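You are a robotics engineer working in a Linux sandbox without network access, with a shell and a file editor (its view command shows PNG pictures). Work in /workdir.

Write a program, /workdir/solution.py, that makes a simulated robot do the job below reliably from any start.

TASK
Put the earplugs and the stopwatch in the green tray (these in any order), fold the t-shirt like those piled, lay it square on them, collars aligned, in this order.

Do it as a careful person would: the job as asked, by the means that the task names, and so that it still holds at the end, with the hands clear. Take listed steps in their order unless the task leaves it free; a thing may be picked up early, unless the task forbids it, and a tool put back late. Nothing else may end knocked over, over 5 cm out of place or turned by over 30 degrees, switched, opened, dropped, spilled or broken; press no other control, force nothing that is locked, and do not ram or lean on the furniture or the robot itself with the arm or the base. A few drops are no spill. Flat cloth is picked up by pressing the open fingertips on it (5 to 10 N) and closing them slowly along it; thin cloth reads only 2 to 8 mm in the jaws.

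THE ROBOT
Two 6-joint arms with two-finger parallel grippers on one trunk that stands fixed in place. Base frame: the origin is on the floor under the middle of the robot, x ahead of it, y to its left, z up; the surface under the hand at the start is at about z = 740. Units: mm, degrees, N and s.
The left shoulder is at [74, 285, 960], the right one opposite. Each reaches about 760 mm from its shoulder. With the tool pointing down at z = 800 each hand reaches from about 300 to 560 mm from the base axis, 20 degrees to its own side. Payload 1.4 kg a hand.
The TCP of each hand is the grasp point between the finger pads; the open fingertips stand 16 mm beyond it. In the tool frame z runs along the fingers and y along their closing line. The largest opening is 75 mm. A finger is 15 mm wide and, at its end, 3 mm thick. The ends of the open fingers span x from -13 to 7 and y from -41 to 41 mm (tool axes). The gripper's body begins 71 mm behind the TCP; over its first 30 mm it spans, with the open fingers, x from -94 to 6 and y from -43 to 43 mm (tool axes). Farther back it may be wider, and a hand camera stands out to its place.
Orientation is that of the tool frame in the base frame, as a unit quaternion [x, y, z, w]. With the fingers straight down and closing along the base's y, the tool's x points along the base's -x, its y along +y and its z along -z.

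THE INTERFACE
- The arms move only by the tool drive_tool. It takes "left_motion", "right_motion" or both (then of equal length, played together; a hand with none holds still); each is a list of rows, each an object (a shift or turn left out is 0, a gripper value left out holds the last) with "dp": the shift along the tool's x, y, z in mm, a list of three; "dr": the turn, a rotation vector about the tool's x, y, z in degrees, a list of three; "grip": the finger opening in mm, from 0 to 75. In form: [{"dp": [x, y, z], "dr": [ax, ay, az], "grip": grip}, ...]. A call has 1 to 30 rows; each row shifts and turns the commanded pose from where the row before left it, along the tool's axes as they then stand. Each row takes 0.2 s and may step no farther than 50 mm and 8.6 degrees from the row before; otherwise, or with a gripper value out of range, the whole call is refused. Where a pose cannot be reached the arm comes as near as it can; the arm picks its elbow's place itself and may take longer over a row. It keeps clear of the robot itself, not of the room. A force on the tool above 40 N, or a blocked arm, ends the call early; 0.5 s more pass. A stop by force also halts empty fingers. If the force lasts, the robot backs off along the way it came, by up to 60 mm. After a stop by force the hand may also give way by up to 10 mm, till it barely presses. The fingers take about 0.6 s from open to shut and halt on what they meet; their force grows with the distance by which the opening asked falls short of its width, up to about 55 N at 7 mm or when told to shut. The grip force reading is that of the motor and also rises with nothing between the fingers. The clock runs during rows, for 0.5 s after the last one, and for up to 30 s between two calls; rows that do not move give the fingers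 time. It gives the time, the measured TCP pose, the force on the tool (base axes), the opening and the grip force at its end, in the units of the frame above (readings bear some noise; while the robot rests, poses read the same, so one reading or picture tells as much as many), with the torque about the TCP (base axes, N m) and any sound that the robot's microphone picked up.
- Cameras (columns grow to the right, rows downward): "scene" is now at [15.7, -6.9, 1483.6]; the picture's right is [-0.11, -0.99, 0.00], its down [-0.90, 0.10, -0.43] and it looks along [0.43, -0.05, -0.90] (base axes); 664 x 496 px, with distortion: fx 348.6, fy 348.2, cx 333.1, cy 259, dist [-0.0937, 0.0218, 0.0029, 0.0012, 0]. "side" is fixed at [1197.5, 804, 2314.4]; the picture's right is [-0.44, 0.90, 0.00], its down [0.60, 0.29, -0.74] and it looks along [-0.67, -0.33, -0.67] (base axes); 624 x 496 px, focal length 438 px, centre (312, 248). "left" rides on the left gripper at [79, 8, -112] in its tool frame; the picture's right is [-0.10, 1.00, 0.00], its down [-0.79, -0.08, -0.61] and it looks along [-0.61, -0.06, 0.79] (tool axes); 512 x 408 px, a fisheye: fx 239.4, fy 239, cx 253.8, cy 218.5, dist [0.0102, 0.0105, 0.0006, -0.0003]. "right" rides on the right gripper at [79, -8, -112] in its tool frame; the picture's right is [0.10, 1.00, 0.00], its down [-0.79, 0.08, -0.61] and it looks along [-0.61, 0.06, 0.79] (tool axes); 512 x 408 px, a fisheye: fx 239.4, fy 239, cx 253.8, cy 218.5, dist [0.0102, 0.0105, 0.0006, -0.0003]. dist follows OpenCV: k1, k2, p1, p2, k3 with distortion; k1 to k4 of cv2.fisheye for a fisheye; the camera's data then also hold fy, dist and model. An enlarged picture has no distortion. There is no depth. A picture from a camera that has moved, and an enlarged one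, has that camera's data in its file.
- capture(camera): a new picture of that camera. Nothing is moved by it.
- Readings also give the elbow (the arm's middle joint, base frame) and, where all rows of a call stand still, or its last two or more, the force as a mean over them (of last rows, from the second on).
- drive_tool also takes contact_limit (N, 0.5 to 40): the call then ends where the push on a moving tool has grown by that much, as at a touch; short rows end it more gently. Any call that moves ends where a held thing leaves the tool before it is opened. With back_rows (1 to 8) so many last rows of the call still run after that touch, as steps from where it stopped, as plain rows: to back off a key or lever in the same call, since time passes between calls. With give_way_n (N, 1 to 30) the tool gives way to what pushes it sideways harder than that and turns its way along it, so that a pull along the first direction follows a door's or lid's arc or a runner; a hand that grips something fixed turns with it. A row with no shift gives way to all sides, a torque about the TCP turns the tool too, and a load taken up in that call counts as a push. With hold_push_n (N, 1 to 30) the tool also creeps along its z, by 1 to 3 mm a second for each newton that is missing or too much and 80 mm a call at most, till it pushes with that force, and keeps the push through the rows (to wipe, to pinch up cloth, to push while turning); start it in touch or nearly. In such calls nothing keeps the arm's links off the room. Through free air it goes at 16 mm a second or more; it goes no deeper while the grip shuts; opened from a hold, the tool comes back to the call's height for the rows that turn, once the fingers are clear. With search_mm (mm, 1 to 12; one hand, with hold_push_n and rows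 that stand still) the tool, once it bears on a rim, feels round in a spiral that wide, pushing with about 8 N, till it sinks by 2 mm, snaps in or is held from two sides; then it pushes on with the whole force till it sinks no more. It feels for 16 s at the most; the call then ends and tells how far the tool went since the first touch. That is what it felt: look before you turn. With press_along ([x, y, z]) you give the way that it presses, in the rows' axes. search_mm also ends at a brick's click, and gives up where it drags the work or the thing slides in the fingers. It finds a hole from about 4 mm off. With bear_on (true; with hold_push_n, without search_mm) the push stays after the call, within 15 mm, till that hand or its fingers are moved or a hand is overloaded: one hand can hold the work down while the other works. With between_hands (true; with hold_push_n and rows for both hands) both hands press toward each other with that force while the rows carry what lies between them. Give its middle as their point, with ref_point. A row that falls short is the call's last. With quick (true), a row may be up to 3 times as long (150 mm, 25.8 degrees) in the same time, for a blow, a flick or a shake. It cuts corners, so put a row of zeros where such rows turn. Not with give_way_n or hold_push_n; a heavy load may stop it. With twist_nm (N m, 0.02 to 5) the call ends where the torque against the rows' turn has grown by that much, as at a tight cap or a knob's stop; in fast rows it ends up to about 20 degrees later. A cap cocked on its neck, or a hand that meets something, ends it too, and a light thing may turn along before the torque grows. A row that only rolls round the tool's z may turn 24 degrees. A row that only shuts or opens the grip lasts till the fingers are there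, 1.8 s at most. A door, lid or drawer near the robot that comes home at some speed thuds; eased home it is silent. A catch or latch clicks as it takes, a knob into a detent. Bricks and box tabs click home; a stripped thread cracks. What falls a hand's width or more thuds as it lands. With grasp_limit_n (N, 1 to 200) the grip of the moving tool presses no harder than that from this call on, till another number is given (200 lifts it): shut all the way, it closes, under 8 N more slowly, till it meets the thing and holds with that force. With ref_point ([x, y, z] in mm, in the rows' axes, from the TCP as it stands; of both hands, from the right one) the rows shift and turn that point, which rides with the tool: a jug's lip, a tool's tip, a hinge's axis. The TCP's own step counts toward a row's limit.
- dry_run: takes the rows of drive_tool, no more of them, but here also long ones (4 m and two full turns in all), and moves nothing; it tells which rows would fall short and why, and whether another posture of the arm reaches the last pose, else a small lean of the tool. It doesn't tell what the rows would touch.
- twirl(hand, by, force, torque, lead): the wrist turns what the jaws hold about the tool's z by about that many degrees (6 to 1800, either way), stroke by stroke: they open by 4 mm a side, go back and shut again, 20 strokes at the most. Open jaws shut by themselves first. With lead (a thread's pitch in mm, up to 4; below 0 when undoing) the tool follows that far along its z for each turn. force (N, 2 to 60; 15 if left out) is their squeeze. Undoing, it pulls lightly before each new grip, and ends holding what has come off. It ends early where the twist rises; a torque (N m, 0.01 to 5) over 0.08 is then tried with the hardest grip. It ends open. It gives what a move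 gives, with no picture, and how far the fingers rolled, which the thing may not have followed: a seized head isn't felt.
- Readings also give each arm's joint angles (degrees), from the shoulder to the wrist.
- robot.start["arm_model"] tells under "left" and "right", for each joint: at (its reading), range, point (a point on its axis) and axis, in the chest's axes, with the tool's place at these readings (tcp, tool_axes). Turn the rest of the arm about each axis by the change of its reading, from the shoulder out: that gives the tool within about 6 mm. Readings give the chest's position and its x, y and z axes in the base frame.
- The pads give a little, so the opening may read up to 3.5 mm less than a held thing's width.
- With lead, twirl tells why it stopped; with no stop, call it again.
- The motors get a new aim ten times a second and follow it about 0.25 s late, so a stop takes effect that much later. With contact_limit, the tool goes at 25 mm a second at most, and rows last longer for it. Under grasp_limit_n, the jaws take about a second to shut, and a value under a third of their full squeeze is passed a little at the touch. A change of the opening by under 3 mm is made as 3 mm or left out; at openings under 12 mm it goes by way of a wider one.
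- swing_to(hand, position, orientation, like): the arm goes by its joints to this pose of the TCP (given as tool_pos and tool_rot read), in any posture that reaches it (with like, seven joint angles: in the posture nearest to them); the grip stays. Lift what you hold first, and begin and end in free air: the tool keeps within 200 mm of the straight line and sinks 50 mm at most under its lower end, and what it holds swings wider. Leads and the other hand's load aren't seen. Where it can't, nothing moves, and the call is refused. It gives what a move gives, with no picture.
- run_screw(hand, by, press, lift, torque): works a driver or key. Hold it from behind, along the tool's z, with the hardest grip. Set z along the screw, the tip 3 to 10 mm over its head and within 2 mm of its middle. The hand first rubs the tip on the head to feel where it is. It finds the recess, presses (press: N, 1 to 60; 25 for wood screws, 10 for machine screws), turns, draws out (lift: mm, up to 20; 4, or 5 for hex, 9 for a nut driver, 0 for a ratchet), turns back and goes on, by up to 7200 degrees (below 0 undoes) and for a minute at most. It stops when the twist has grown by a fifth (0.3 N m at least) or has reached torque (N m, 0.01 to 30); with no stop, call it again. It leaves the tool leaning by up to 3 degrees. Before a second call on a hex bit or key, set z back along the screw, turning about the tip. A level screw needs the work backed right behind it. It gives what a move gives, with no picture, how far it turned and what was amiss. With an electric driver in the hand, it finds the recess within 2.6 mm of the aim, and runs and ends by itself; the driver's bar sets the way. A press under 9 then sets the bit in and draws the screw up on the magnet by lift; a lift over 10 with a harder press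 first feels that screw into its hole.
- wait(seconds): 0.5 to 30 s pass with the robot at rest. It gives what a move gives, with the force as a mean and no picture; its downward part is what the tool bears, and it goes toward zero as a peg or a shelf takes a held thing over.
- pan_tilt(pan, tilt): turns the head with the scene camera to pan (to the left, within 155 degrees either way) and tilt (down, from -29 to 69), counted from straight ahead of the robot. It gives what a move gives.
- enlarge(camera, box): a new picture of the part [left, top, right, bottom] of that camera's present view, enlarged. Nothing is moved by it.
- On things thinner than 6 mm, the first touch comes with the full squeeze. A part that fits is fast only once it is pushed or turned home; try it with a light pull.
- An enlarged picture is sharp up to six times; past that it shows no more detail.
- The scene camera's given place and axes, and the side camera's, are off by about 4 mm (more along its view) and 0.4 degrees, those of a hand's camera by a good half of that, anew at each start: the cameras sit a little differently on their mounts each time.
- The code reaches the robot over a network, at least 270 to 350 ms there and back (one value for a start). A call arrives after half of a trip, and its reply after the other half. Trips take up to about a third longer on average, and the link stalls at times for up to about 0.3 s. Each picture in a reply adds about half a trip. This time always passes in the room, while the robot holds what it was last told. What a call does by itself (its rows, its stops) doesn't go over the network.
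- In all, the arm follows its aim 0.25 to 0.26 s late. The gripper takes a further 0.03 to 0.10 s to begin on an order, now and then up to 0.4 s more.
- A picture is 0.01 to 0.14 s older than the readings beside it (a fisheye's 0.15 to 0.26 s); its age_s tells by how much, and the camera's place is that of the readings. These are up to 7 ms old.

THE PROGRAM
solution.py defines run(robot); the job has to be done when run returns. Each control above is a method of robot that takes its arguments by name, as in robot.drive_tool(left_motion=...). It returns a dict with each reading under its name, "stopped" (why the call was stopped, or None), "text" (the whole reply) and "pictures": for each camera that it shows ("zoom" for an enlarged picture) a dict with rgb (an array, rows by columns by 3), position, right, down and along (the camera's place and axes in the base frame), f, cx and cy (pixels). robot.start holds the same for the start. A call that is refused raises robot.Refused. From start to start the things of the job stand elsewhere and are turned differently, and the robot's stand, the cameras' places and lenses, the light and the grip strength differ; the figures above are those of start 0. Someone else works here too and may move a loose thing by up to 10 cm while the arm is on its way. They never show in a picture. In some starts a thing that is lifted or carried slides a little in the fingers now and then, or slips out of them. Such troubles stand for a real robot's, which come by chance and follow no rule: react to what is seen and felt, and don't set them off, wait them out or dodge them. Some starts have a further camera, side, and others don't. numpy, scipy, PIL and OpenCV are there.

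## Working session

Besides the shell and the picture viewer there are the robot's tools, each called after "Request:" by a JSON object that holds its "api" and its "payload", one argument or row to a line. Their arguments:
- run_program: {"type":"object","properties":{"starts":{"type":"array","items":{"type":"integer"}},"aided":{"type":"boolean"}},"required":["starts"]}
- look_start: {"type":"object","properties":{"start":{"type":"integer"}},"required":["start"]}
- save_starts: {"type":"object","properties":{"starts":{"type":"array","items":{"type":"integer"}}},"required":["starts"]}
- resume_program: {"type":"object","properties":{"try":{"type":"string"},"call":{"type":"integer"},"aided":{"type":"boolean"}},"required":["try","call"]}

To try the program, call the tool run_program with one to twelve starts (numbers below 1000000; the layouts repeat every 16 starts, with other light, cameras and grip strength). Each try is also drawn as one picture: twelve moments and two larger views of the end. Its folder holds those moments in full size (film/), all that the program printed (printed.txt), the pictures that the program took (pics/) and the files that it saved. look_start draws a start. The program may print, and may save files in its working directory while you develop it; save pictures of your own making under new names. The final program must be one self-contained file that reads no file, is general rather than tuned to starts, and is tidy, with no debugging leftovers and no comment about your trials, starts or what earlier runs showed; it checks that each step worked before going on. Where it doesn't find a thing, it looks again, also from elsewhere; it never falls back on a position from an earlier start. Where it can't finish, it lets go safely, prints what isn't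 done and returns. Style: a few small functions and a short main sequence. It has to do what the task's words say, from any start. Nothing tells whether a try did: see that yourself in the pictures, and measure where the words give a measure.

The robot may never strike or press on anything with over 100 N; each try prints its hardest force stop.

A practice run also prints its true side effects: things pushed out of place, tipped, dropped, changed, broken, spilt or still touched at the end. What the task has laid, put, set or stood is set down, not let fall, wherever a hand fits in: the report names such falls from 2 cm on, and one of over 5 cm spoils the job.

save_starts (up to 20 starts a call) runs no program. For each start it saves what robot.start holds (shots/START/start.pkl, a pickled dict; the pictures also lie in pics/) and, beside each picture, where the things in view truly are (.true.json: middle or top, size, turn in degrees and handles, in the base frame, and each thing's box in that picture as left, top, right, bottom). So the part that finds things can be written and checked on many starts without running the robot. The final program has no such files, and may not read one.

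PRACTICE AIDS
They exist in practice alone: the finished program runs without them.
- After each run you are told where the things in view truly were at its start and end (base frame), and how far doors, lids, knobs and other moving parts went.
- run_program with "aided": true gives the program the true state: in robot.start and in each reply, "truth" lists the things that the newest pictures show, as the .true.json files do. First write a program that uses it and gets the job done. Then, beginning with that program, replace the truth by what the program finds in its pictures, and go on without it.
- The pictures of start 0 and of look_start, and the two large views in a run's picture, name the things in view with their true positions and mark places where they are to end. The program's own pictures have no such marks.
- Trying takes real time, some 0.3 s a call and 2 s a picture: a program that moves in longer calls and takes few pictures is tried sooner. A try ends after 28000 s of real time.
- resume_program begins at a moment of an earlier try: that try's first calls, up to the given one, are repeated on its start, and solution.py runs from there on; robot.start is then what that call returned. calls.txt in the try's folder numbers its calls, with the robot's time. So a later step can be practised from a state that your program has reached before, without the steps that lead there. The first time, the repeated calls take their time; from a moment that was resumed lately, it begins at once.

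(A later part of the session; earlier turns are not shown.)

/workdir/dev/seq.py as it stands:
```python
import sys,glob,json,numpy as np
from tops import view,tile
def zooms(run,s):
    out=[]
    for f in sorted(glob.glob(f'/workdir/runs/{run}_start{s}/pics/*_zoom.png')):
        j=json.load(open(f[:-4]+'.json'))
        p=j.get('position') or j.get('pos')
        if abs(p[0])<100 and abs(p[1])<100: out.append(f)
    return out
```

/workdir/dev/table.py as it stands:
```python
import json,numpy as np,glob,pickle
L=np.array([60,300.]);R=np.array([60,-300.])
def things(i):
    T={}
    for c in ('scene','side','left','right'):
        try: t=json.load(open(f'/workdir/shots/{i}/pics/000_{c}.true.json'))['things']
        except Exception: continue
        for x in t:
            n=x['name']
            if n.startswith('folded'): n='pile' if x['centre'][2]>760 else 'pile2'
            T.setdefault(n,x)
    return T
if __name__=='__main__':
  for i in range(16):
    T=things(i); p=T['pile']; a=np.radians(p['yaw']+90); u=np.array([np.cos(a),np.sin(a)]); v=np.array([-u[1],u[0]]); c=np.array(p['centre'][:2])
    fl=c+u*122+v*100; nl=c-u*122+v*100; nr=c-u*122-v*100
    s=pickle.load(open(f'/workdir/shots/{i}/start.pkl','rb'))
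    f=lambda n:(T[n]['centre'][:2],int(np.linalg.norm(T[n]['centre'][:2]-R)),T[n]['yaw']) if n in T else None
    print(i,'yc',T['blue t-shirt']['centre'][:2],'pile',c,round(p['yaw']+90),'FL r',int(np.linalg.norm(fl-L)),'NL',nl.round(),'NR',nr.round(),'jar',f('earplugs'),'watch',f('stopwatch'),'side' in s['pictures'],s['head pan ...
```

Request:
{"api": "run_program", "payload": {
  "starts": [0,4,9,2,7,3,13,12,6,5,15,11],
  "aided": true
}}

```text
start 0: the program ran to its end; ended at 174 s after 82 calls; force stops 0; side effects: none; picture: runs/016_start0/film.png
truly, at the start (base frame, mm): earplugs middle [576.0, -532.0, 762.0], turned -110.0 degrees; odds tray top [505.0, 320.0, 744.0], turned 0.0 degrees; stopwatch middle [500.0, -392.0, 750.0], turned 13.0 degrees; blue t-shirt middle [444.0, -70.0, 742.0], its own corners (two of the hem, then the upper outer ends) [[191.0, -261.0, 742.0], [178.0, 103.0, 742.0], [561.0, 209.0, 743.0], [580.0, -340.0, 743.0]], the middle of its top edge [668.0, -62.0, 742.0], 100% lying open; folded blue t-shirt middle [303.0, -453.0, 771.0], turned -89.0 degrees; folded blue t-shirt middle [312.0, -460.0, 750.0], turned -91.0 degrees; green tray middle [505.0, 320.0, 757.0], turned 0.0 degrees
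truly, at the end (base frame, mm): earplugs middle [576.0, -532.0, 762.0], turned -110.0 degrees; odds tray top [505.0, 320.0, 744.0], turned 0.0 degrees; stopwatch middle [500.0, -392.0, 750.0], turned 13.0 degrees; blue t-shirt middle [305.0, -431.0, 787.0], its own corners (two of the hem, then the upper outer ends) [[374.0, -374.0, 785.0], [390.0, -552.0, 792.0], [312.0, -520.0, 794.0], [256.0, -344.0, 767.0]], the middle of its top edge [419.0, -437.0, 783.0], 33% lying open; folded blue t-shirt middle [303.0, -454.0, 771.0], turned -89.0 degrees; folded blue t-shirt middle [312.0, -461.0, 750.0], turned -92.0 degrees; green tray middle [505.0, 320.0, 757.0], turned 0.0 degrees; plug-on coil middle [162.0, -1010.0, 753.0], turned -90.0 degrees
True low=70 late=95 pull=5
gap 3.9 
line 110 0 gap 3.9 
line 102 6 strip 207 1.2 3.2 top 675 gap 2.5 3.0 hem 304 hem 303 hem 298 
packet 410 -76 -177 234 238 0.96 span 242 s-4 s-4 gap 4.6 4.6 z 5 5 192 over y81 l19 t-19 4.1 | y89 l41 t62 4.6 | 
packet 421 21 -93 252 269 0.91 span 266 s-4 s-22 gap 4.1 8.5 z 223 243 211 over y0 l64 t-107 3.9 | y0 l11 t16 7.6 | end l y-1 l57 t-58 -2 -9 14 3.9 |

start 4: the program ran to its end; ended at 163 s after 74 calls; force stops 0; side effects: none; picture: runs/016_start4/film.png
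truly, at the start (base frame, mm): earplugs middle [573.0, -492.0, 762.0], turned 88.0 degrees; odds tray top [505.0, 370.0, 744.0], turned 0.0 degrees; stopwatch middle [549.0, -407.0, 750.0], turned 6.0 degrees; blue t-shirt middle [444.0, -20.0, 742.0], its own corners (two of the hem, then the upper outer ends) [[191.0, -211.0, 742.0], [178.0, 153.0, 742.0], [561.0, 259.0, 743.0], [580.0, -290.0, 743.0]], the middle of its top edge [668.0, -12.0, 742.0], 100% lying open; folded blue t-shirt middle [306.0, -377.0, 771.0], turned -85.0 degrees; folded blue t-shirt middle [320.0, -381.0, 750.0], turned -87.0 degrees
truly, at the end (base frame, mm): earplugs middle [573.0, -492.0, 762.0], turned 88.0 degrees; odds tray top [505.0, 370.0, 744.0], turned 0.0 degrees; stopwatch middle [549.0, -407.0, 750.0], turned 6.0 degrees; blue t-shirt middle [276.0, -401.0, 795.0], its own corners (two of the hem, then the upper outer ends) [[310.0, -411.0, 783.0], [387.0, -476.0, 782.0], [268.0, -430.0, 788.0], [282.0, -305.0, 782.0]], the middle of its top edge [405.0, -370.0, 783.0], 31% lying open; folded blue t-shirt middle [306.0, -377.0, 771.0], turned -85.0 degrees; folded blue t-shirt middle [320.0, -381.0, 750.0], turned -87.0 degrees; green tray middle [505.0, 370.0, 757.0], turned 0.0 degrees; plug-on coil middle [162.0, -960.0, 753.0], turned -90.0 degrees; plug-on coil middle [162.0, -1015.0, 753.0], turned -82.0 degrees
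False low=70 late=95 pull=5
gap 3.9 
line 107 10 gap 3.7 end r y16 l25 t22 -4 -1 1 1.9 | 
line 102 12 strip 209 0.4 3.4 top 685 gap 2.7 3.4 hem 303 hem 297 hem 293 
packet 406 -28 -1 231 237 0.96 REG 0.49 s+10 gap 3.9 
packet 343 -41 -4 228 236 0.91 span 239 s-4 s-2 gap 4.2 7.0 z 9 225 210 over y-12 l49 t-92 4.1 | y5 l12 t38 6.6 |

start 9: the program ran to its end; ended at 169 s after 80 calls; force stops 0; side effects: none; picture: runs/016_start9/film.png
truly, at the start (base frame, mm): earplugs middle [708.0, -242.0, 762.0], turned -101.0 degrees; odds tray top [505.0, 470.0, 744.0], turned 0.0 degrees; stopwatch middle [533.0, -452.0, 750.0], turned 119.0 degrees; blue t-shirt middle [444.0, 80.0, 742.0], its own corners (two of the hem, then the upper outer ends) [[191.0, -111.0, 742.0], [178.0, 253.0, 742.0], [561.0, 359.0, 743.0], [580.0, -190.0, 743.0]], the middle of its top edge [668.0, 88.0, 742.0], 100% lying open; folded blue t-shirt middle [307.0, -261.0, 771.0], turned -84.0 degrees; folded blue t-shirt middle [321.0, -264.0, 750.0], turned -87.0 degrees; plug-on coil middle [162.0, -860.0, 753.0], turned -90.0 degrees
truly, at the end (base frame, mm): earplugs middle [708.0, -242.0, 762.0], turned -101.0 degrees; odds tray top [505.0, 470.0, 744.0], turned 0.0 degrees; stopwatch middle [533.0, -452.0, 750.0], turned 119.0 degrees; blue t-shirt middle [280.0, -269.0, 796.0], its own corners (two of the hem, then the upper outer ends) [[251.0, -252.0, 783.0], [383.0, -342.0, 783.0], [278.0, -299.0, 783.0], [262.0, -205.0, 782.0]], the middle of its top edge [416.0, -250.0, 784.0], 31% lying open; plug-on coil middle [162.0, -860.0, 753.0], turned -90.0 degrees; green tray middle [505.0, 470.0, 757.0], turned 0.0 degrees; plug-on coil middle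 [162.0, -915.0, 753.0], turned -82.0 degrees; folded blue t-shirt middle [309.0, -261.0, 771.0], turned -84.0 degrees; folded blue t-shirt middle [323.0, -263.0, 750.0], turned -86.0 degrees; plug-on coil middle [162.0, -973.0, 753.0], turned -96.0 degrees
True low=95 late=95 pull=5
gap 4.2 
line 102 13 gap 4.0 
line 98 6 strip 199 -1.1 2.0 top 676 REG 0.55 l e -1 -12 6 at -4 0 -9 | gap 3.6 2.7 hem 286 hem 286 hem 286 
packet 383 71 -175 240 233 0.9 span 234 s-2 s-12 l e -6 -18 3 at 1 -1 5 | gap 6.7 6.5 z 64 218 199 over y86 l24 t-14 6.1 | y91 l44 t63 5.0 | 
packet 418 13 -77 233 246 0.9 span 245 REG 0.5 s+8 s-8 gap 4.0 8.6 z 0 220 187 over y5 l36 t-67 3.8 | y5 l11 t30 8.2 | end r y4 l30 t47 -15 4 -3 8.2 |

start 2: the program ran to its end; ended at 164 s after 75 calls; force stops 0; side effects: none; picture: runs/016_start2/film.png
truly, at the start (base frame, mm): earplugs middle [679.0, -493.0, 762.0], turned -138.0 degrees; odds tray top [505.0, 320.0, 744.0], turned 0.0 degrees; stopwatch middle [545.0, -482.0, 750.0], turned -63.0 degrees; blue t-shirt middle [444.0, -70.0, 742.0], its own corners (two of the hem, then the upper outer ends) [[191.0, -261.0, 742.0], [178.0, 103.0, 742.0], [561.0, 209.0, 743.0], [580.0, -340.0, 743.0]], the middle of its top edge [668.0, -62.0, 742.0], 100% lying open; folded blue t-shirt middle [316.0, -426.0, 771.0], turned -98.0 degrees; folded blue t-shirt middle [325.0, -442.0, 750.0], turned -101.0 degrees
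truly, at the end (base frame, mm): earplugs middle [679.0, -493.0, 762.0], turned -138.0 degrees; odds tray top [505.0, 320.0, 744.0], turned 0.0 degrees; stopwatch middle [545.0, -482.0, 750.0], turned -63.0 degrees; blue t-shirt middle [306.0, -419.0, 795.0], its own corners (two of the hem, then the upper outer ends) [[409.0, -356.0, 787.0], [399.0, -505.0, 786.0], [339.0, -415.0, 793.0], [357.0, -435.0, 787.0]], the middle of its top edge [428.0, -430.0, 783.0], 29% lying open; folded blue t-shirt middle [318.0, -423.0, 771.0], turned -97.0 degrees; folded blue t-shirt middle [326.0, -438.0, 750.0], turned -100.0 degrees; green tray middle [505.0, 320.0, 757.0], turned 0.0 degrees
False low=95 late=95 pull=5
gap 3.1 
line 108 13 gap 3.7 
line 98 -3 strip 206 -1.8 0.7 top 680 gap 1.7 3.7 hem 269 hem 268 hem 268 end l y-112 l22 t-109 1 -3 0 0.7 | 
packet 366 -68 0 248 225 0.94 REG 0.56 s+0 gap 8.8 
packet 337 -70 -9 235 226 0.93 span 228 s+2 s-2 gap 6.1 6.8 z 230 221 220 over y-15 l49 t-91 5.4 | y-8 l11 t26 6.1 |

start 7: the program ran to its end; ended at 173 s after 81 calls; force stops 0; side effects: none; picture: runs/016_start7/film.png
truly, at the start (base frame, mm): earplugs middle [561.0, -399.0, 762.0], turned 136.0 degrees; odds tray top [505.0, 370.0, 744.0], turned 0.0 degrees; stopwatch middle [697.0, -322.0, 750.0], turned 90.0 degrees; blue t-shirt middle [444.0, -20.0, 742.0], its own corners (two of the hem, then the upper outer ends) [[191.0, -211.0, 742.0], [178.0, 153.0, 742.0], [561.0, 259.0, 743.0], [580.0, -290.0, 743.0]], the middle of its top edge [668.0, -12.0, 742.0], 100% lying open; folded blue t-shirt middle [303.0, -379.0, 771.0], turned -80.0 degrees; folded blue t-shirt middle [316.0, -377.0, 750.0], turned -82.0 degrees
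truly, at the end (base frame, mm): earplugs middle [561.0, -399.0, 762.0], turned 136.0 degrees; odds tray top [505.0, 370.0, 744.0], turned 0.0 degrees; stopwatch middle [697.0, -322.0, 750.0], turned 90.0 degrees; blue t-shirt middle [265.0, -302.0, 777.0], its own corners (two of the hem, then the upper outer ends) [[199.0, -124.0, 746.0], [373.0, -270.0, 783.0], [341.0, -461.0, 783.0], [262.0, -247.0, 747.0]], the middle of its top edge [360.0, -344.0, 783.0], 38% lying open; folded blue t-shirt middle [303.0, -379.0, 771.0], turned -80.0 degrees; folded blue t-shirt middle [316.0, -377.0, 750.0], turned -82.0 degrees; green tray middle [505.0, 370.0, 757.0], turned 0.0 degrees; plug-on coil middle [162.0, -960.0, 753.0], turned -90.0 degrees
True low=70 late=120 pull=5
gap 3.7 
line 110 11 gap 4.1 end r y18 l27 t28 0 0 2 1.9 | 
line 108 -5 strip 212 -0.5 -0.4 top 680 gap 1.9 1.5 hem 300 hem 299 hem 297 end l y-113 l22 t-109 2 -5 0 1.9 | end r y112 l23 t110 -2 3 1 1.5 | 
packet 410 -16 -177 233 262 0.91 span 265 s-4 s-8 gap 5.2 4.4 z 4 5 195 over y82 l16 t-23 4.4 | y85 l44 t59 4.4 | 
packet 414 30 -93 267 305 0.85 span 284 REG 0.25 s-14 s+0 gap 4.4 4.1 z 4 5 223 over y-11 l52 t-81 4.1 | y9 l11 t6 3.7 |

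start 3: the program ran to its end; ended at 158 s after 74 calls; force stops 0; side effects: none; picture: runs/016_start3/film.png
truly, at the start (base frame, mm): earplugs middle [624.0, -451.0, 762.0], turned -145.0 degrees; odds tray top [505.0, 470.0, 744.0], turned 0.0 degrees; stopwatch middle [536.0, -267.0, 750.0], turned 127.0 degrees; blue t-shirt middle [444.0, 80.0, 742.0], its own corners (two of the hem, then the upper outer ends) [[191.0, -111.0, 742.0], [178.0, 253.0, 742.0], [561.0, 359.0, 743.0], [580.0, -190.0, 743.0]], the middle of its top edge [668.0, 88.0, 742.0], 100% lying open; folded blue t-shirt middle [308.0, -247.0, 771.0], turned -92.0 degrees; folded blue t-shirt middle [317.0, -258.0, 750.0], turned -95.0 degrees; plug-on coil middle [162.0, -860.0, 753.0], turned -90.0 degrees
truly, at the end (base frame, mm): earplugs middle [624.0, -451.0, 762.0], turned -145.0 degrees; odds tray top [505.0, 470.0, 744.0], turned 0.0 degrees; stopwatch middle [536.0, -267.0, 750.0], turned 127.0 degrees; blue t-shirt middle [293.0, -242.0, 794.0], its own corners (two of the hem, then the upper outer ends) [[357.0, -221.0, 783.0], [372.0, -327.0, 786.0], [335.0, -293.0, 782.0], [323.0, -144.0, 763.0]], the middle of its top edge [330.0, -241.0, 806.0], 29% lying open; green tray middle [505.0, 470.0, 757.0], turned 0.0 degrees; plug-on coil middle [162.0, -860.0, 753.0], turned -90.0 degrees; plug-on coil middle [162.0, -915.0, 753.0], turned -82.0 degrees; folded blue t-shirt middle [308.0, -247.0, 771.0], turned -92.0 degrees; plug-on coil middle [162.0, -973.0, 753.0], turned -96.0 degrees; folded blue t-shirt middle [317.0, -258.0, 750.0], turned -95.0 degrees
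False low=70 late=120 pull=5
l e -2 -14 -1 at 2 1 -1 | gap 3.5 
line 113 -10 gap 3.5 
line 94 1 strip 197 3.1 1.6 top 676 gap 2.7 3.5 hem 288 hem 287 hem 281 
packet 367 74 3 210 230 0.95 s+4 l e 5 3 -9 at -7 2 -14 | gap 6.2 
packet 328 101 -5 211 236 0.88 span 237 s-4 s-6 gap 3.9 8.6 z 13 194 181 over y-2 l35 t-74 3.5 | y-2 l12 t22 8.6 | end r y-3 l29 t37 -13 2 -5 8.6 |

start 13: the program ran to its end; ended at 180 s after 86 calls; force stops 0; side effects: none; picture: runs/016_start13/film.png
truly, at the start (base frame, mm): earplugs middle [772.0, -371.0, 762.0], turned 26.0 degrees; odds tray top [505.0, 320.0, 744.0], turned 0.0 degrees; stopwatch middle [550.0, -468.0, 750.0], turned -4.0 degrees; blue t-shirt middle [444.0, -70.0, 742.0], its own corners (two of the hem, then the upper outer ends) [[191.0, -261.0, 742.0], [178.0, 103.0, 742.0], [561.0, 209.0, 743.0], [580.0, -340.0, 743.0]], the middle of its top edge [668.0, -62.0, 742.0], 100% lying open; folded blue t-shirt middle [327.0, -453.0, 771.0], turned -91.0 degrees; folded blue t-shirt middle [336.0, -462.0, 750.0], turned -94.0 degrees; green tray middle [505.0, 320.0, 757.0], turned 0.0 degrees
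truly, at the end (base frame, mm): earplugs middle [772.0, -371.0, 762.0], turned 26.0 degrees; odds tray top [505.0, 320.0, 744.0], turned 0.0 degrees; stopwatch middle [550.0, -468.0, 750.0], turned -4.0 degrees; blue t-shirt middle [282.0, -452.0, 792.0], its own corners (two of the hem, then the upper outer ends) [[332.0, -480.0, 783.0], [376.0, -505.0, 793.0], [302.0, -467.0, 786.0], [274.0, -360.0, 782.0]], the middle of its top edge [412.0, -435.0, 789.0], 31% lying open; folded blue t-shirt middle [329.0, -431.0, 771.0], turned -81.0 degrees; folded blue t-shirt middle [342.0, -432.0, 750.0], turned -84.0 degrees; green tray middle [505.0, 320.0, 757.0], turned 0.0 degrees; plug-on coil middle [162.0, -1010.0, 753.0], turned -90.0 degrees
True low=95 late=120 pull=11
gap 3.2 
line 111 0 gap 4.0 
line 93 13 strip 202 1.7 3.0 top 672 REG 0.59 r e -1 -12 -5 at -2 0 -8 | gap 3.2 4.0 hem 276 hem 275 hem 272 
packet 346 -84 -176 258 237 0.89 span 226 s-10 s-34 STOP close stopped in row 6 (right hand): the held thing left the tool; the commanded pose is now the measured one ['rightoached as far as the arm can: row 5 (row 5: the arm would meet the other arm; short by 3.0 mm and 0.0 degrees)']
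STOP close None ['left ached as far as the arm can: row 1 (row 1: the arm would meet the other arm; short by 10.0 mm and 1.0 degrees)', 'rightached as far as the arm can: row 1 (row 1: the arm would meet the other arm; short by 20.0 mm and 2.0 degrees)']
STOP close None ["left hed as far as the arm can: row 1 (row 1: the arm would meet the robot's body; short by 7.0 mm and 1.0 degrees)", 'rightached as far as the arm can: row 1 (row 1: the arm would meet the other arm; short by 27.0 mm and 3.0 degrees)']
STOP close None ["left ed as far as the arm can: row 1 (row 1: the arm would meet the robot's body; short by 21.0 mm and 2.0 degrees)", 'rightached as far as the arm can: row 1 (row 1: the arm would meet the other arm; short by 18.0 mm and 2.0 degrees)']
gap 8.0 6.4 STOP lift None ["left ed as far as the arm can: row 1 (row 1: the arm would meet the robot's body; short by 18.0 mm and 4.0 degrees)"]
z 20 227 197 over y82 l26 t-12 7.6 | y97 l42 t62 4.8 | end l y63 l34 t-36 11 -3 -15 7.2 | 
packet 429 11 -81 257 230 0.87 span 211 REG 0.27 s+8 s-6 l e 0 0 0 at 12 -8 -1 | gap 4.8 6.4 z 10 248 189 over y-13 l68 t-104 4.4 | y-4 l11 t11 5.2 | end l y-22 l73 t-60 -32 -18 -3 4.4 | end r y-2 l29 t34 -18 -6 -1 5.2 |

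start 12: the program ran to its end; ended at 162 s after 75 calls; force stops 0; side effects: none; picture: runs/016_start12/film.png
truly, at the start (base frame, mm): earplugs middle [708.0, -354.0, 762.0], turned -62.0 degrees; odds tray top [505.0, 370.0, 744.0], turned 0.0 degrees; stopwatch middle [534.0, -364.0, 750.0], turned -90.0 degrees; blue t-shirt middle [444.0, -20.0, 742.0], its own corners (two of the hem, then the upper outer ends) [[191.0, -211.0, 742.0], [178.0, 153.0, 742.0], [561.0, 259.0, 743.0], [580.0, -290.0, 743.0]], the middle of its top edge [668.0, -12.0, 742.0], 100% lying open; folded blue t-shirt middle [297.0, -413.0, 771.0], turned -94.0 degrees; folded blue t-shirt middle [306.0, -425.0, 750.0], turned -96.0 degrees; green tray middle [505.0, 370.0, 757.0], turned 0.0 degrees
truly, at the end (base frame, mm): earplugs middle [708.0, -354.0, 762.0], turned -62.0 degrees; odds tray top [505.0, 370.0, 744.0], turned 0.0 degrees; stopwatch middle [534.0, -364.0, 750.0], turned -90.0 degrees; blue t-shirt middle [277.0, -429.0, 798.0], its own corners (two of the hem, then the upper outer ends) [[281.0, -329.0, 783.0], [363.0, -498.0, 783.0], [301.0, -449.0, 784.0], [337.0, -348.0, 789.0]], the middle of its top edge [396.0, -431.0, 783.0], 30% lying open; folded blue t-shirt middle [298.0, -411.0, 771.0], turned -93.0 degrees; folded blue t-shirt middle [306.0, -422.0, 750.0], turned -95.0 degrees; green tray middle [505.0, 370.0, 757.0], turned 0.0 degrees; plug-on coil middle [162.0, -960.0, 753.0], turned -90.0 degrees
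False low=95 late=120 pull=11
gap 3.7 
line 118 0 gap 3.3 
line 90 -5 strip 199 0.9 0.1 top 679 gap 1.9 3.3 hem 327 hem 326 hem 326 end l y-111 l24 t-108 0 -4 1 1.9 | 
packet 439 -3 2 228 246 0.94 REG 0.37 s+2 gap 4.1 
packet 342 3 -13 225 245 0.9 span 250 s-6 s-2 gap 5.2 4.1 z 14 189 206 over y-15 l47 t-94 4.8 | y-5 l11 t27 4.1 | end l y-6 l52 t-62 -4 -8 14 4.8 |

start 6: the program ran to its end; ended at 171 s after 80 calls; force stops 0; side effects: none; picture: runs/016_start6/film.png
truly, at the start (base frame, mm): earplugs middle [702.0, -249.0, 762.0], turned -159.0 degrees; odds tray top [505.0, 470.0, 744.0], turned 0.0 degrees; stopwatch middle [543.0, -313.0, 750.0], turned -127.0 degrees; blue t-shirt middle [444.0, 80.0, 742.0], its own corners (two of the hem, then the upper outer ends) [[191.0, -111.0, 742.0], [178.0, 253.0, 742.0], [561.0, 359.0, 743.0], [580.0, -190.0, 743.0]], the middle of its top edge [668.0, 88.0, 742.0], 100% lying open; folded blue t-shirt middle [312.0, -266.0, 771.0], turned -88.0 degrees; folded blue t-shirt middle [322.0, -273.0, 750.0], turned -90.0 degrees
truly, at the end (base frame, mm): earplugs middle [702.0, -249.0, 762.0], turned -159.0 degrees; odds tray top [505.0, 470.0, 744.0], turned 0.0 degrees; stopwatch middle [543.0, -313.0, 750.0], turned -127.0 degrees; blue t-shirt middle [287.0, -265.0, 793.0], its own corners (two of the hem, then the upper outer ends) [[370.0, -190.0, 788.0], [391.0, -359.0, 788.0], [331.0, -225.0, 792.0], [240.0, -245.0, 795.0]], the middle of its top edge [408.0, -254.0, 783.0], 29% lying open; plug-on coil middle [162.0, -860.0, 753.0], turned -90.0 degrees; green tray middle [505.0, 470.0, 757.0], turned 0.0 degrees; plug-on coil middle [162.0, -915.0, 753.0], turned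 -82.0 degrees; plug-on coil middle [162.0, -973.0, 753.0], turned -96.0 degrees; folded blue t-shirt middle [317.0, -267.0, 771.0], turned -86.0 degrees; folded blue t-shirt middle [328.0, -272.0, 750.0], turned -89.0 degrees
True low=70 late=95 pull=11
gap 4.2 
line 107 6 gap 3.4 
line 99 4 strip 203 -0.6 2.2 top 683 r e 5 14 -1 at -2 -1 -7 | gap 2.7 2.3 hem 279 hem 278 hem 274 end r y113 l22 t109 1 2 -1 1.9 | 
packet 377 81 179 241 229 0.94 span 231 s-8 s-2 gap 8.4 5.3 z 228 240 228 over y83 l15 t-23 7.6 | y86 l40 t62 4.9 | 
packet 421 2 -87 232 245 0.93 span 228 REG 0.13 s-12 s-10 r e 9 -4 13 at 5 3 6 | gap 6.5 8.4 z 212 221 193 over y1 l37 t-71 4.9 | y1 l12 t35 7.6 | end r y-0 l30 t46 -23 11 -3 7.6 |

start 5: the program ran to its end; ended at 200 s after 95 calls; force stops 1, the hardest at 40 N; side effects: none; picture: runs/016_start5/film.png
truly, at the start (base frame, mm): earplugs middle [577.0, -360.0, 762.0], turned -34.0 degrees; odds tray top [555.0, 370.0, 744.0], turned 0.0 degrees; stopwatch middle [571.0, -466.0, 750.0], turned -107.0 degrees; blue t-shirt middle [494.0, -20.0, 742.0], its own corners (two of the hem, then the upper outer ends) [[241.0, -211.0, 742.0], [228.0, 153.0, 742.0], [611.0, 259.0, 743.0], [630.0, -290.0, 743.0]], the middle of its top edge [718.0, -12.0, 742.0], 100% lying open; folded blue t-shirt middle [360.0, -378.0, 771.0], turned -95.0 degrees; folded blue t-shirt middle [369.0, -391.0, 750.0], turned -98.0 degrees
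truly, at the end (base frame, mm): earplugs middle [577.0, -360.0, 762.0], turned -34.0 degrees; odds tray top [555.0, 370.0, 744.0], turned 0.0 degrees; stopwatch middle [571.0, -466.0, 750.0], turned -107.0 degrees; blue t-shirt middle [256.0, -369.0, 736.0], its own corners (two of the hem, then the upper outer ends) [[491.0, -309.0, 783.0], [447.0, -400.0, 787.0], [164.0, -403.0, 631.0], [162.0, -400.0, 694.0]], the middle of its top edge [180.0, -332.0, 580.0], 39% lying open; folded blue t-shirt middle [360.0, -375.0, 771.0], turned -94.0 degrees; folded blue t-shirt middle [369.0, -388.0, 750.0], turned -97.0 degrees; plug-on coil middle [212.0, -960.0, 753.0], turned -90.0 degrees; green tray middle [555.0, 370.0, 757.0], turned 0.0 degrees; plug-on coil middle [212.0, -1015.0, 753.0], turned -82.0 degrees
False low=70 late=95 pull=11
l e 8 -12 1 at -2 0 -1 | gap 2.3 2.7 
l e 1 -6 13 at 4 -2 6 | gap 2.7 
line 105 25 l e -12 -12 3 at 4 -2 6 | gap 3.4 
gap 4.0 
line 106 4 strip 200 2.0 0.4 top 683 STOP press stopped in row 4 (right hand): the force on the tool passed its limit at 40 N (the readings are from after the stop); the commanded pose is now the measured one []
gap 4.0 0.0 hem 284 hem 260 hem 198 end r y112 l22 t114 -3 -4 -2 0.0 | 
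STOP away stopped in row 5 (right hand): the arm was blocked (arm near the robot's body); the commanded pose is now the measured one []
packet 310 2 39 279 219 0.91 REG 0.39 s+2 gap 4.4 end l y46 l27 t-173 14 -13 5 4.0 | 
packet 299 -37 -26 277 206 0.86 span 203 s+2 s+4 l e 0 -16 5 at -3 0 1 | gap 6.7 4.0 z 296 293 -105 over y-7 l40 t-76 6.3 | y-7 l16 t-5 3.8 |

start 15: the program ran to its end; ended at 170 s after 80 calls; force stops 0; side effects: none; picture: runs/016_start15/film.png
truly, at the start (base frame, mm): earplugs middle [689.0, -348.0, 762.0], turned 107.0 degrees; odds tray top [505.0, 470.0, 744.0], turned 0.0 degrees; stopwatch middle [464.0, -489.0, 750.0], turned 71.0 degrees; blue t-shirt middle [444.0, 80.0, 742.0], its own corners (two of the hem, then the upper outer ends) [[191.0, -111.0, 742.0], [178.0, 253.0, 742.0], [561.0, 359.0, 743.0], [580.0, -190.0, 743.0]], the middle of its top edge [668.0, 88.0, 742.0], 100% lying open; folded blue t-shirt middle [335.0, -284.0, 771.0], turned -107.0 degrees; folded blue t-shirt middle [341.0, -295.0, 750.0], turned -110.0 degrees; plug-on coil middle [162.0, -860.0, 753.0], turned -90.0 degrees; plug-on coil middle [162.0, -915.0, 753.0], turned -82.0 degrees
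truly, at the end (base frame, mm): earplugs middle [689.0, -348.0, 762.0], turned 107.0 degrees; odds tray top [505.0, 470.0, 744.0], turned 0.0 degrees; stopwatch middle [464.0, -489.0, 750.0], turned 71.0 degrees; blue t-shirt middle [321.0, -268.0, 798.0], its own corners (two of the hem, then the upper outer ends) [[424.0, -240.0, 793.0], [398.0, -379.0, 792.0], [380.0, -280.0, 812.0], [398.0, -280.0, 793.0]], the middle of its top edge [304.0, -272.0, 806.0], 24% lying open; plug-on coil middle [162.0, -860.0, 753.0], turned -90.0 degrees; green tray middle [505.0, 470.0, 757.0], turned 0.0 degrees; plug-on coil middle [162.0, -915.0, 753.0], turned -82.0 degrees; folded blue t-shirt middle [335.0, -284.0, 771.0], turned -107.0 degrees; folded blue t-shirt middle [341.0, -295.0, 750.0], turned -110.0 degrees; plug-on coil middle [162.0, -973.0, 753.0], turned -96.0 degrees
True low=95 late=95 pull=11
gap 3.2 
line 105 8 gap 3.2 
line 96 -5 strip 195 -0.3 -0.1 top 687 REG 0.47 gap 3.5 3.7 hem 293 hem 293 hem 372 end l y-111 l29 t-105 3 0 0 1.6 | 
packet 390 71 179 223 218 0.97 span 210 s+2 s-4 gap 7.4 9.4 z 218 214 237 over y80 l25 t-9 6.7 | y94 l35 t62 7.8 | 
packet 429 24 -82 214 217 0.93 span 210 REG 0.57 s-8 s+6 gap 10.3 9.0 z 205 191 215 over y-18 l36 t-90 9.2 | y-17 l12 t15 8.3 | end r y-18 l30 t26 -15 13 -2 8.1 |

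start 11: the program ran to its end; ended at 194 s after 85 calls; force stops 0; side effects: none; picture: runs/016_start11/film.png
truly, at the start (base frame, mm): earplugs middle [555.0, -331.0, 762.0], turned -1.0 degrees; odds tray top [555.0, 470.0, 744.0], turned 0.0 degrees; stopwatch middle [561.0, -462.0, 750.0], turned 17.0 degrees; blue t-shirt middle [494.0, 80.0, 742.0], its own corners (two of the hem, then the upper outer ends) [[241.0, -111.0, 742.0], [228.0, 253.0, 742.0], [611.0, 359.0, 743.0], [630.0, -190.0, 743.0]], the middle of its top edge [718.0, 88.0, 742.0], 100% lying open; folded blue t-shirt middle [347.0, -315.0, 771.0], turned -96.0 degrees; folded blue t-shirt middle [356.0, -328.0, 750.0], turned -98.0 degrees; plug-on coil middle [212.0, -860.0, 753.0], turned -90.0 degrees
truly, at the end (base frame, mm): earplugs middle [555.0, -331.0, 762.0], turned -1.0 degrees; odds tray top [555.0, 470.0, 744.0], turned 0.0 degrees; stopwatch middle [561.0, -462.0, 750.0], turned 17.0 degrees; blue t-shirt middle [313.0, -325.0, 794.0], its own corners (two of the hem, then the upper outer ends) [[429.0, -233.0, 789.0], [425.0, -412.0, 799.0], [371.0, -295.0, 799.0], [399.0, -297.0, 790.0]], the middle of its top edge [302.0, -338.0, 821.0], 28% lying open; plug-on coil middle [212.0, -860.0, 753.0], turned -90.0 degrees; plug-on coil middle [212.0, -915.0, 753.0], turned -82.0 degrees; green tray middle [555.0, 470.0, 757.0], turned 0.0 degrees; folded blue t-shirt middle [348.0, -313.0, 771.0], turned -95.0 degrees; folded blue t-shirt middle [356.0, -326.0, 750.0], turned -98.0 degrees; plug-on coil middle [212.0, -973.0, 753.0], turned -96.0 degrees; plug-on coil middle [212.0, -1028.0, 753.0], turned -86.0 degrees
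False low=95 late=95 pull=11
r e 12 -3 3 at 3 1 2 | gap 3.9 3.9 
l e 12 1 4 at -3 0 1 | gap 3.9 
line 105 17 r e 16 -1 10 at 3 0 2 | gap 3.9 
line 98 7 strip 203 1.2 2.8 top 687 r e 13 1 3 at -1 1 -6 | gap 2.8 3.4 hem 281 hem 279 hem 361 
packet 373 62 0 226 240 0.93 s-6 gap 3.9 
packet 329 88 1 219 240 0.91 span 240 s-14 s-2 gap 5.9 6.4 z 218 222 200 over y-5 l35 t-79 5.3 | y-6 l12 t23 6.2 |
```

```bash
cd /workdir; ls runs | tail -15; cat dev/seq2.py; cat dev/piles.py; wc -l dev/*.py
```

```text
015_start6
015_start7
015_start9
016_start0
016_start11
016_start12
016_start13
016_start15
016_start2
016_start3
016_start4
016_start5
016_start6
016_start7
016_start9
"""plan views of scene looks: RUN COLS SIZE idx,idx starts... ; smaller box"""
import sys,numpy as np
from seq import zooms
from tops import view,tile
run,cols,size,idx=sys.argv[1],int(sys.argv[2]),int(sys.argv[3]),[int(x) for x in sys.argv[4].split(',')]
ims=[]
for s in sys.argv[5:]:
    fs=zooms(run,s)
    ims+=[view(fs[k],int(s),size,box=(170,710,-230,310),lines=False) for k in idx]
tile(ims,cols)
"""plan views of the last zoom at the pile: RUN COLS SIZE starts..."""
import sys,glob,cv2,numpy as np
sys.path.insert(0,'/workdir/dev')
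from cam import load,project
from table import things
from tops import tile
def view(f,i,size,z=797):
    p=things(i%16)['pile']; a=np.radians(p['yaw']+90); u=np.array([np.cos(a),np.sin(a)]); v=np.array([-u[1],u[0]]); c=np.array(p['centre'][:2])
    g=np.linspace(190,-190,size); A,B=np.meshgrid(g,g,indexing='ij'); xy=c+A[...,None]*u+B[...,None]*v
    pic=load(f); uv=project(pic,np.dstack([xy,0*A+z])).astype(np.float32)
    im=cv2.remap(pic['rgb'],uv[...,0],uv[...,1],cv2.INTER_CUBIC)[:,:,::-1]
    im=np.clip((im/255.)**.7*280,0,255).astype(np.uint8).copy(); s=size/380
    cv2.rectangle(im,(int(82.5*s),int(68*s)),(int(297.5*s),int(312*s)),(0,0,255),1)
    cv2.putText(im,f.split('/')[-3][4:],(3,12),0,.45,(0,0,200)); return im
if __name__=='__main__':
    tile([view(sorted(glob.glob(f'/workdir/runs/{sys.argv[1]}_start{s}/pics/*_zoom.png'))[-1],int(s),int(sys.argv[3])) for s in sys.argv[4:]],int(sys.argv[2]))
   634 dev/_last.py
     9 dev/_t.py
    13 dev/an1.py
    23 dev/an2.py
    18 dev/an3.py
    45 dev/calib.py
    20 dev/calib2.py
    29 dev/calib3.py
    32 dev/calib4.py
    28 dev/calib5.py
    30 dev/calib6.py
    16 dev/calib7.py
    18 dev/calib8.py
    32 dev/cam.py
    18 dev/comp.py
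   310 dev/core.py
    85 dev/core0.py
   187 dev/core1.py
   275 dev/core2.py
   296 dev/core3.py
   301 dev/core4.py
    48 dev/e1.py
   287 dev/e10.py
   373 dev/e11.py
   383 dev/e12.py
   424 dev/e13.py
   377 dev/e14.py
    73 dev/e2.py
    70 dev/e3.py
    69 dev/e4.py
   199 dev/e5.py
   207 dev/e7.py
   262 dev/e8.py
   294 dev/e9.py
    35 dev/fake.py
    22 dev/fake2.py
    27 dev/fake3.py
    25 dev/fake4.py
    32 dev/fake5.py
    33 dev/fake6.py
    42 dev/fake7.py
    12 dev/hands.py
    46 dev/kin.py
    14 dev/lg.py
   185 dev/lib.py
    14 dev/mont.py
    46 dev/p1.py
     8 dev/peeks.py
    16 dev/piles.py
    82 dev/see.py
    64 dev/see1.py
     9 dev/seq.py
    10 dev/seq2.py
    10 dev/seq3.py
    22 dev/t1.py
    19 dev/table.py
    28 dev/tops.py
  6286 total
```

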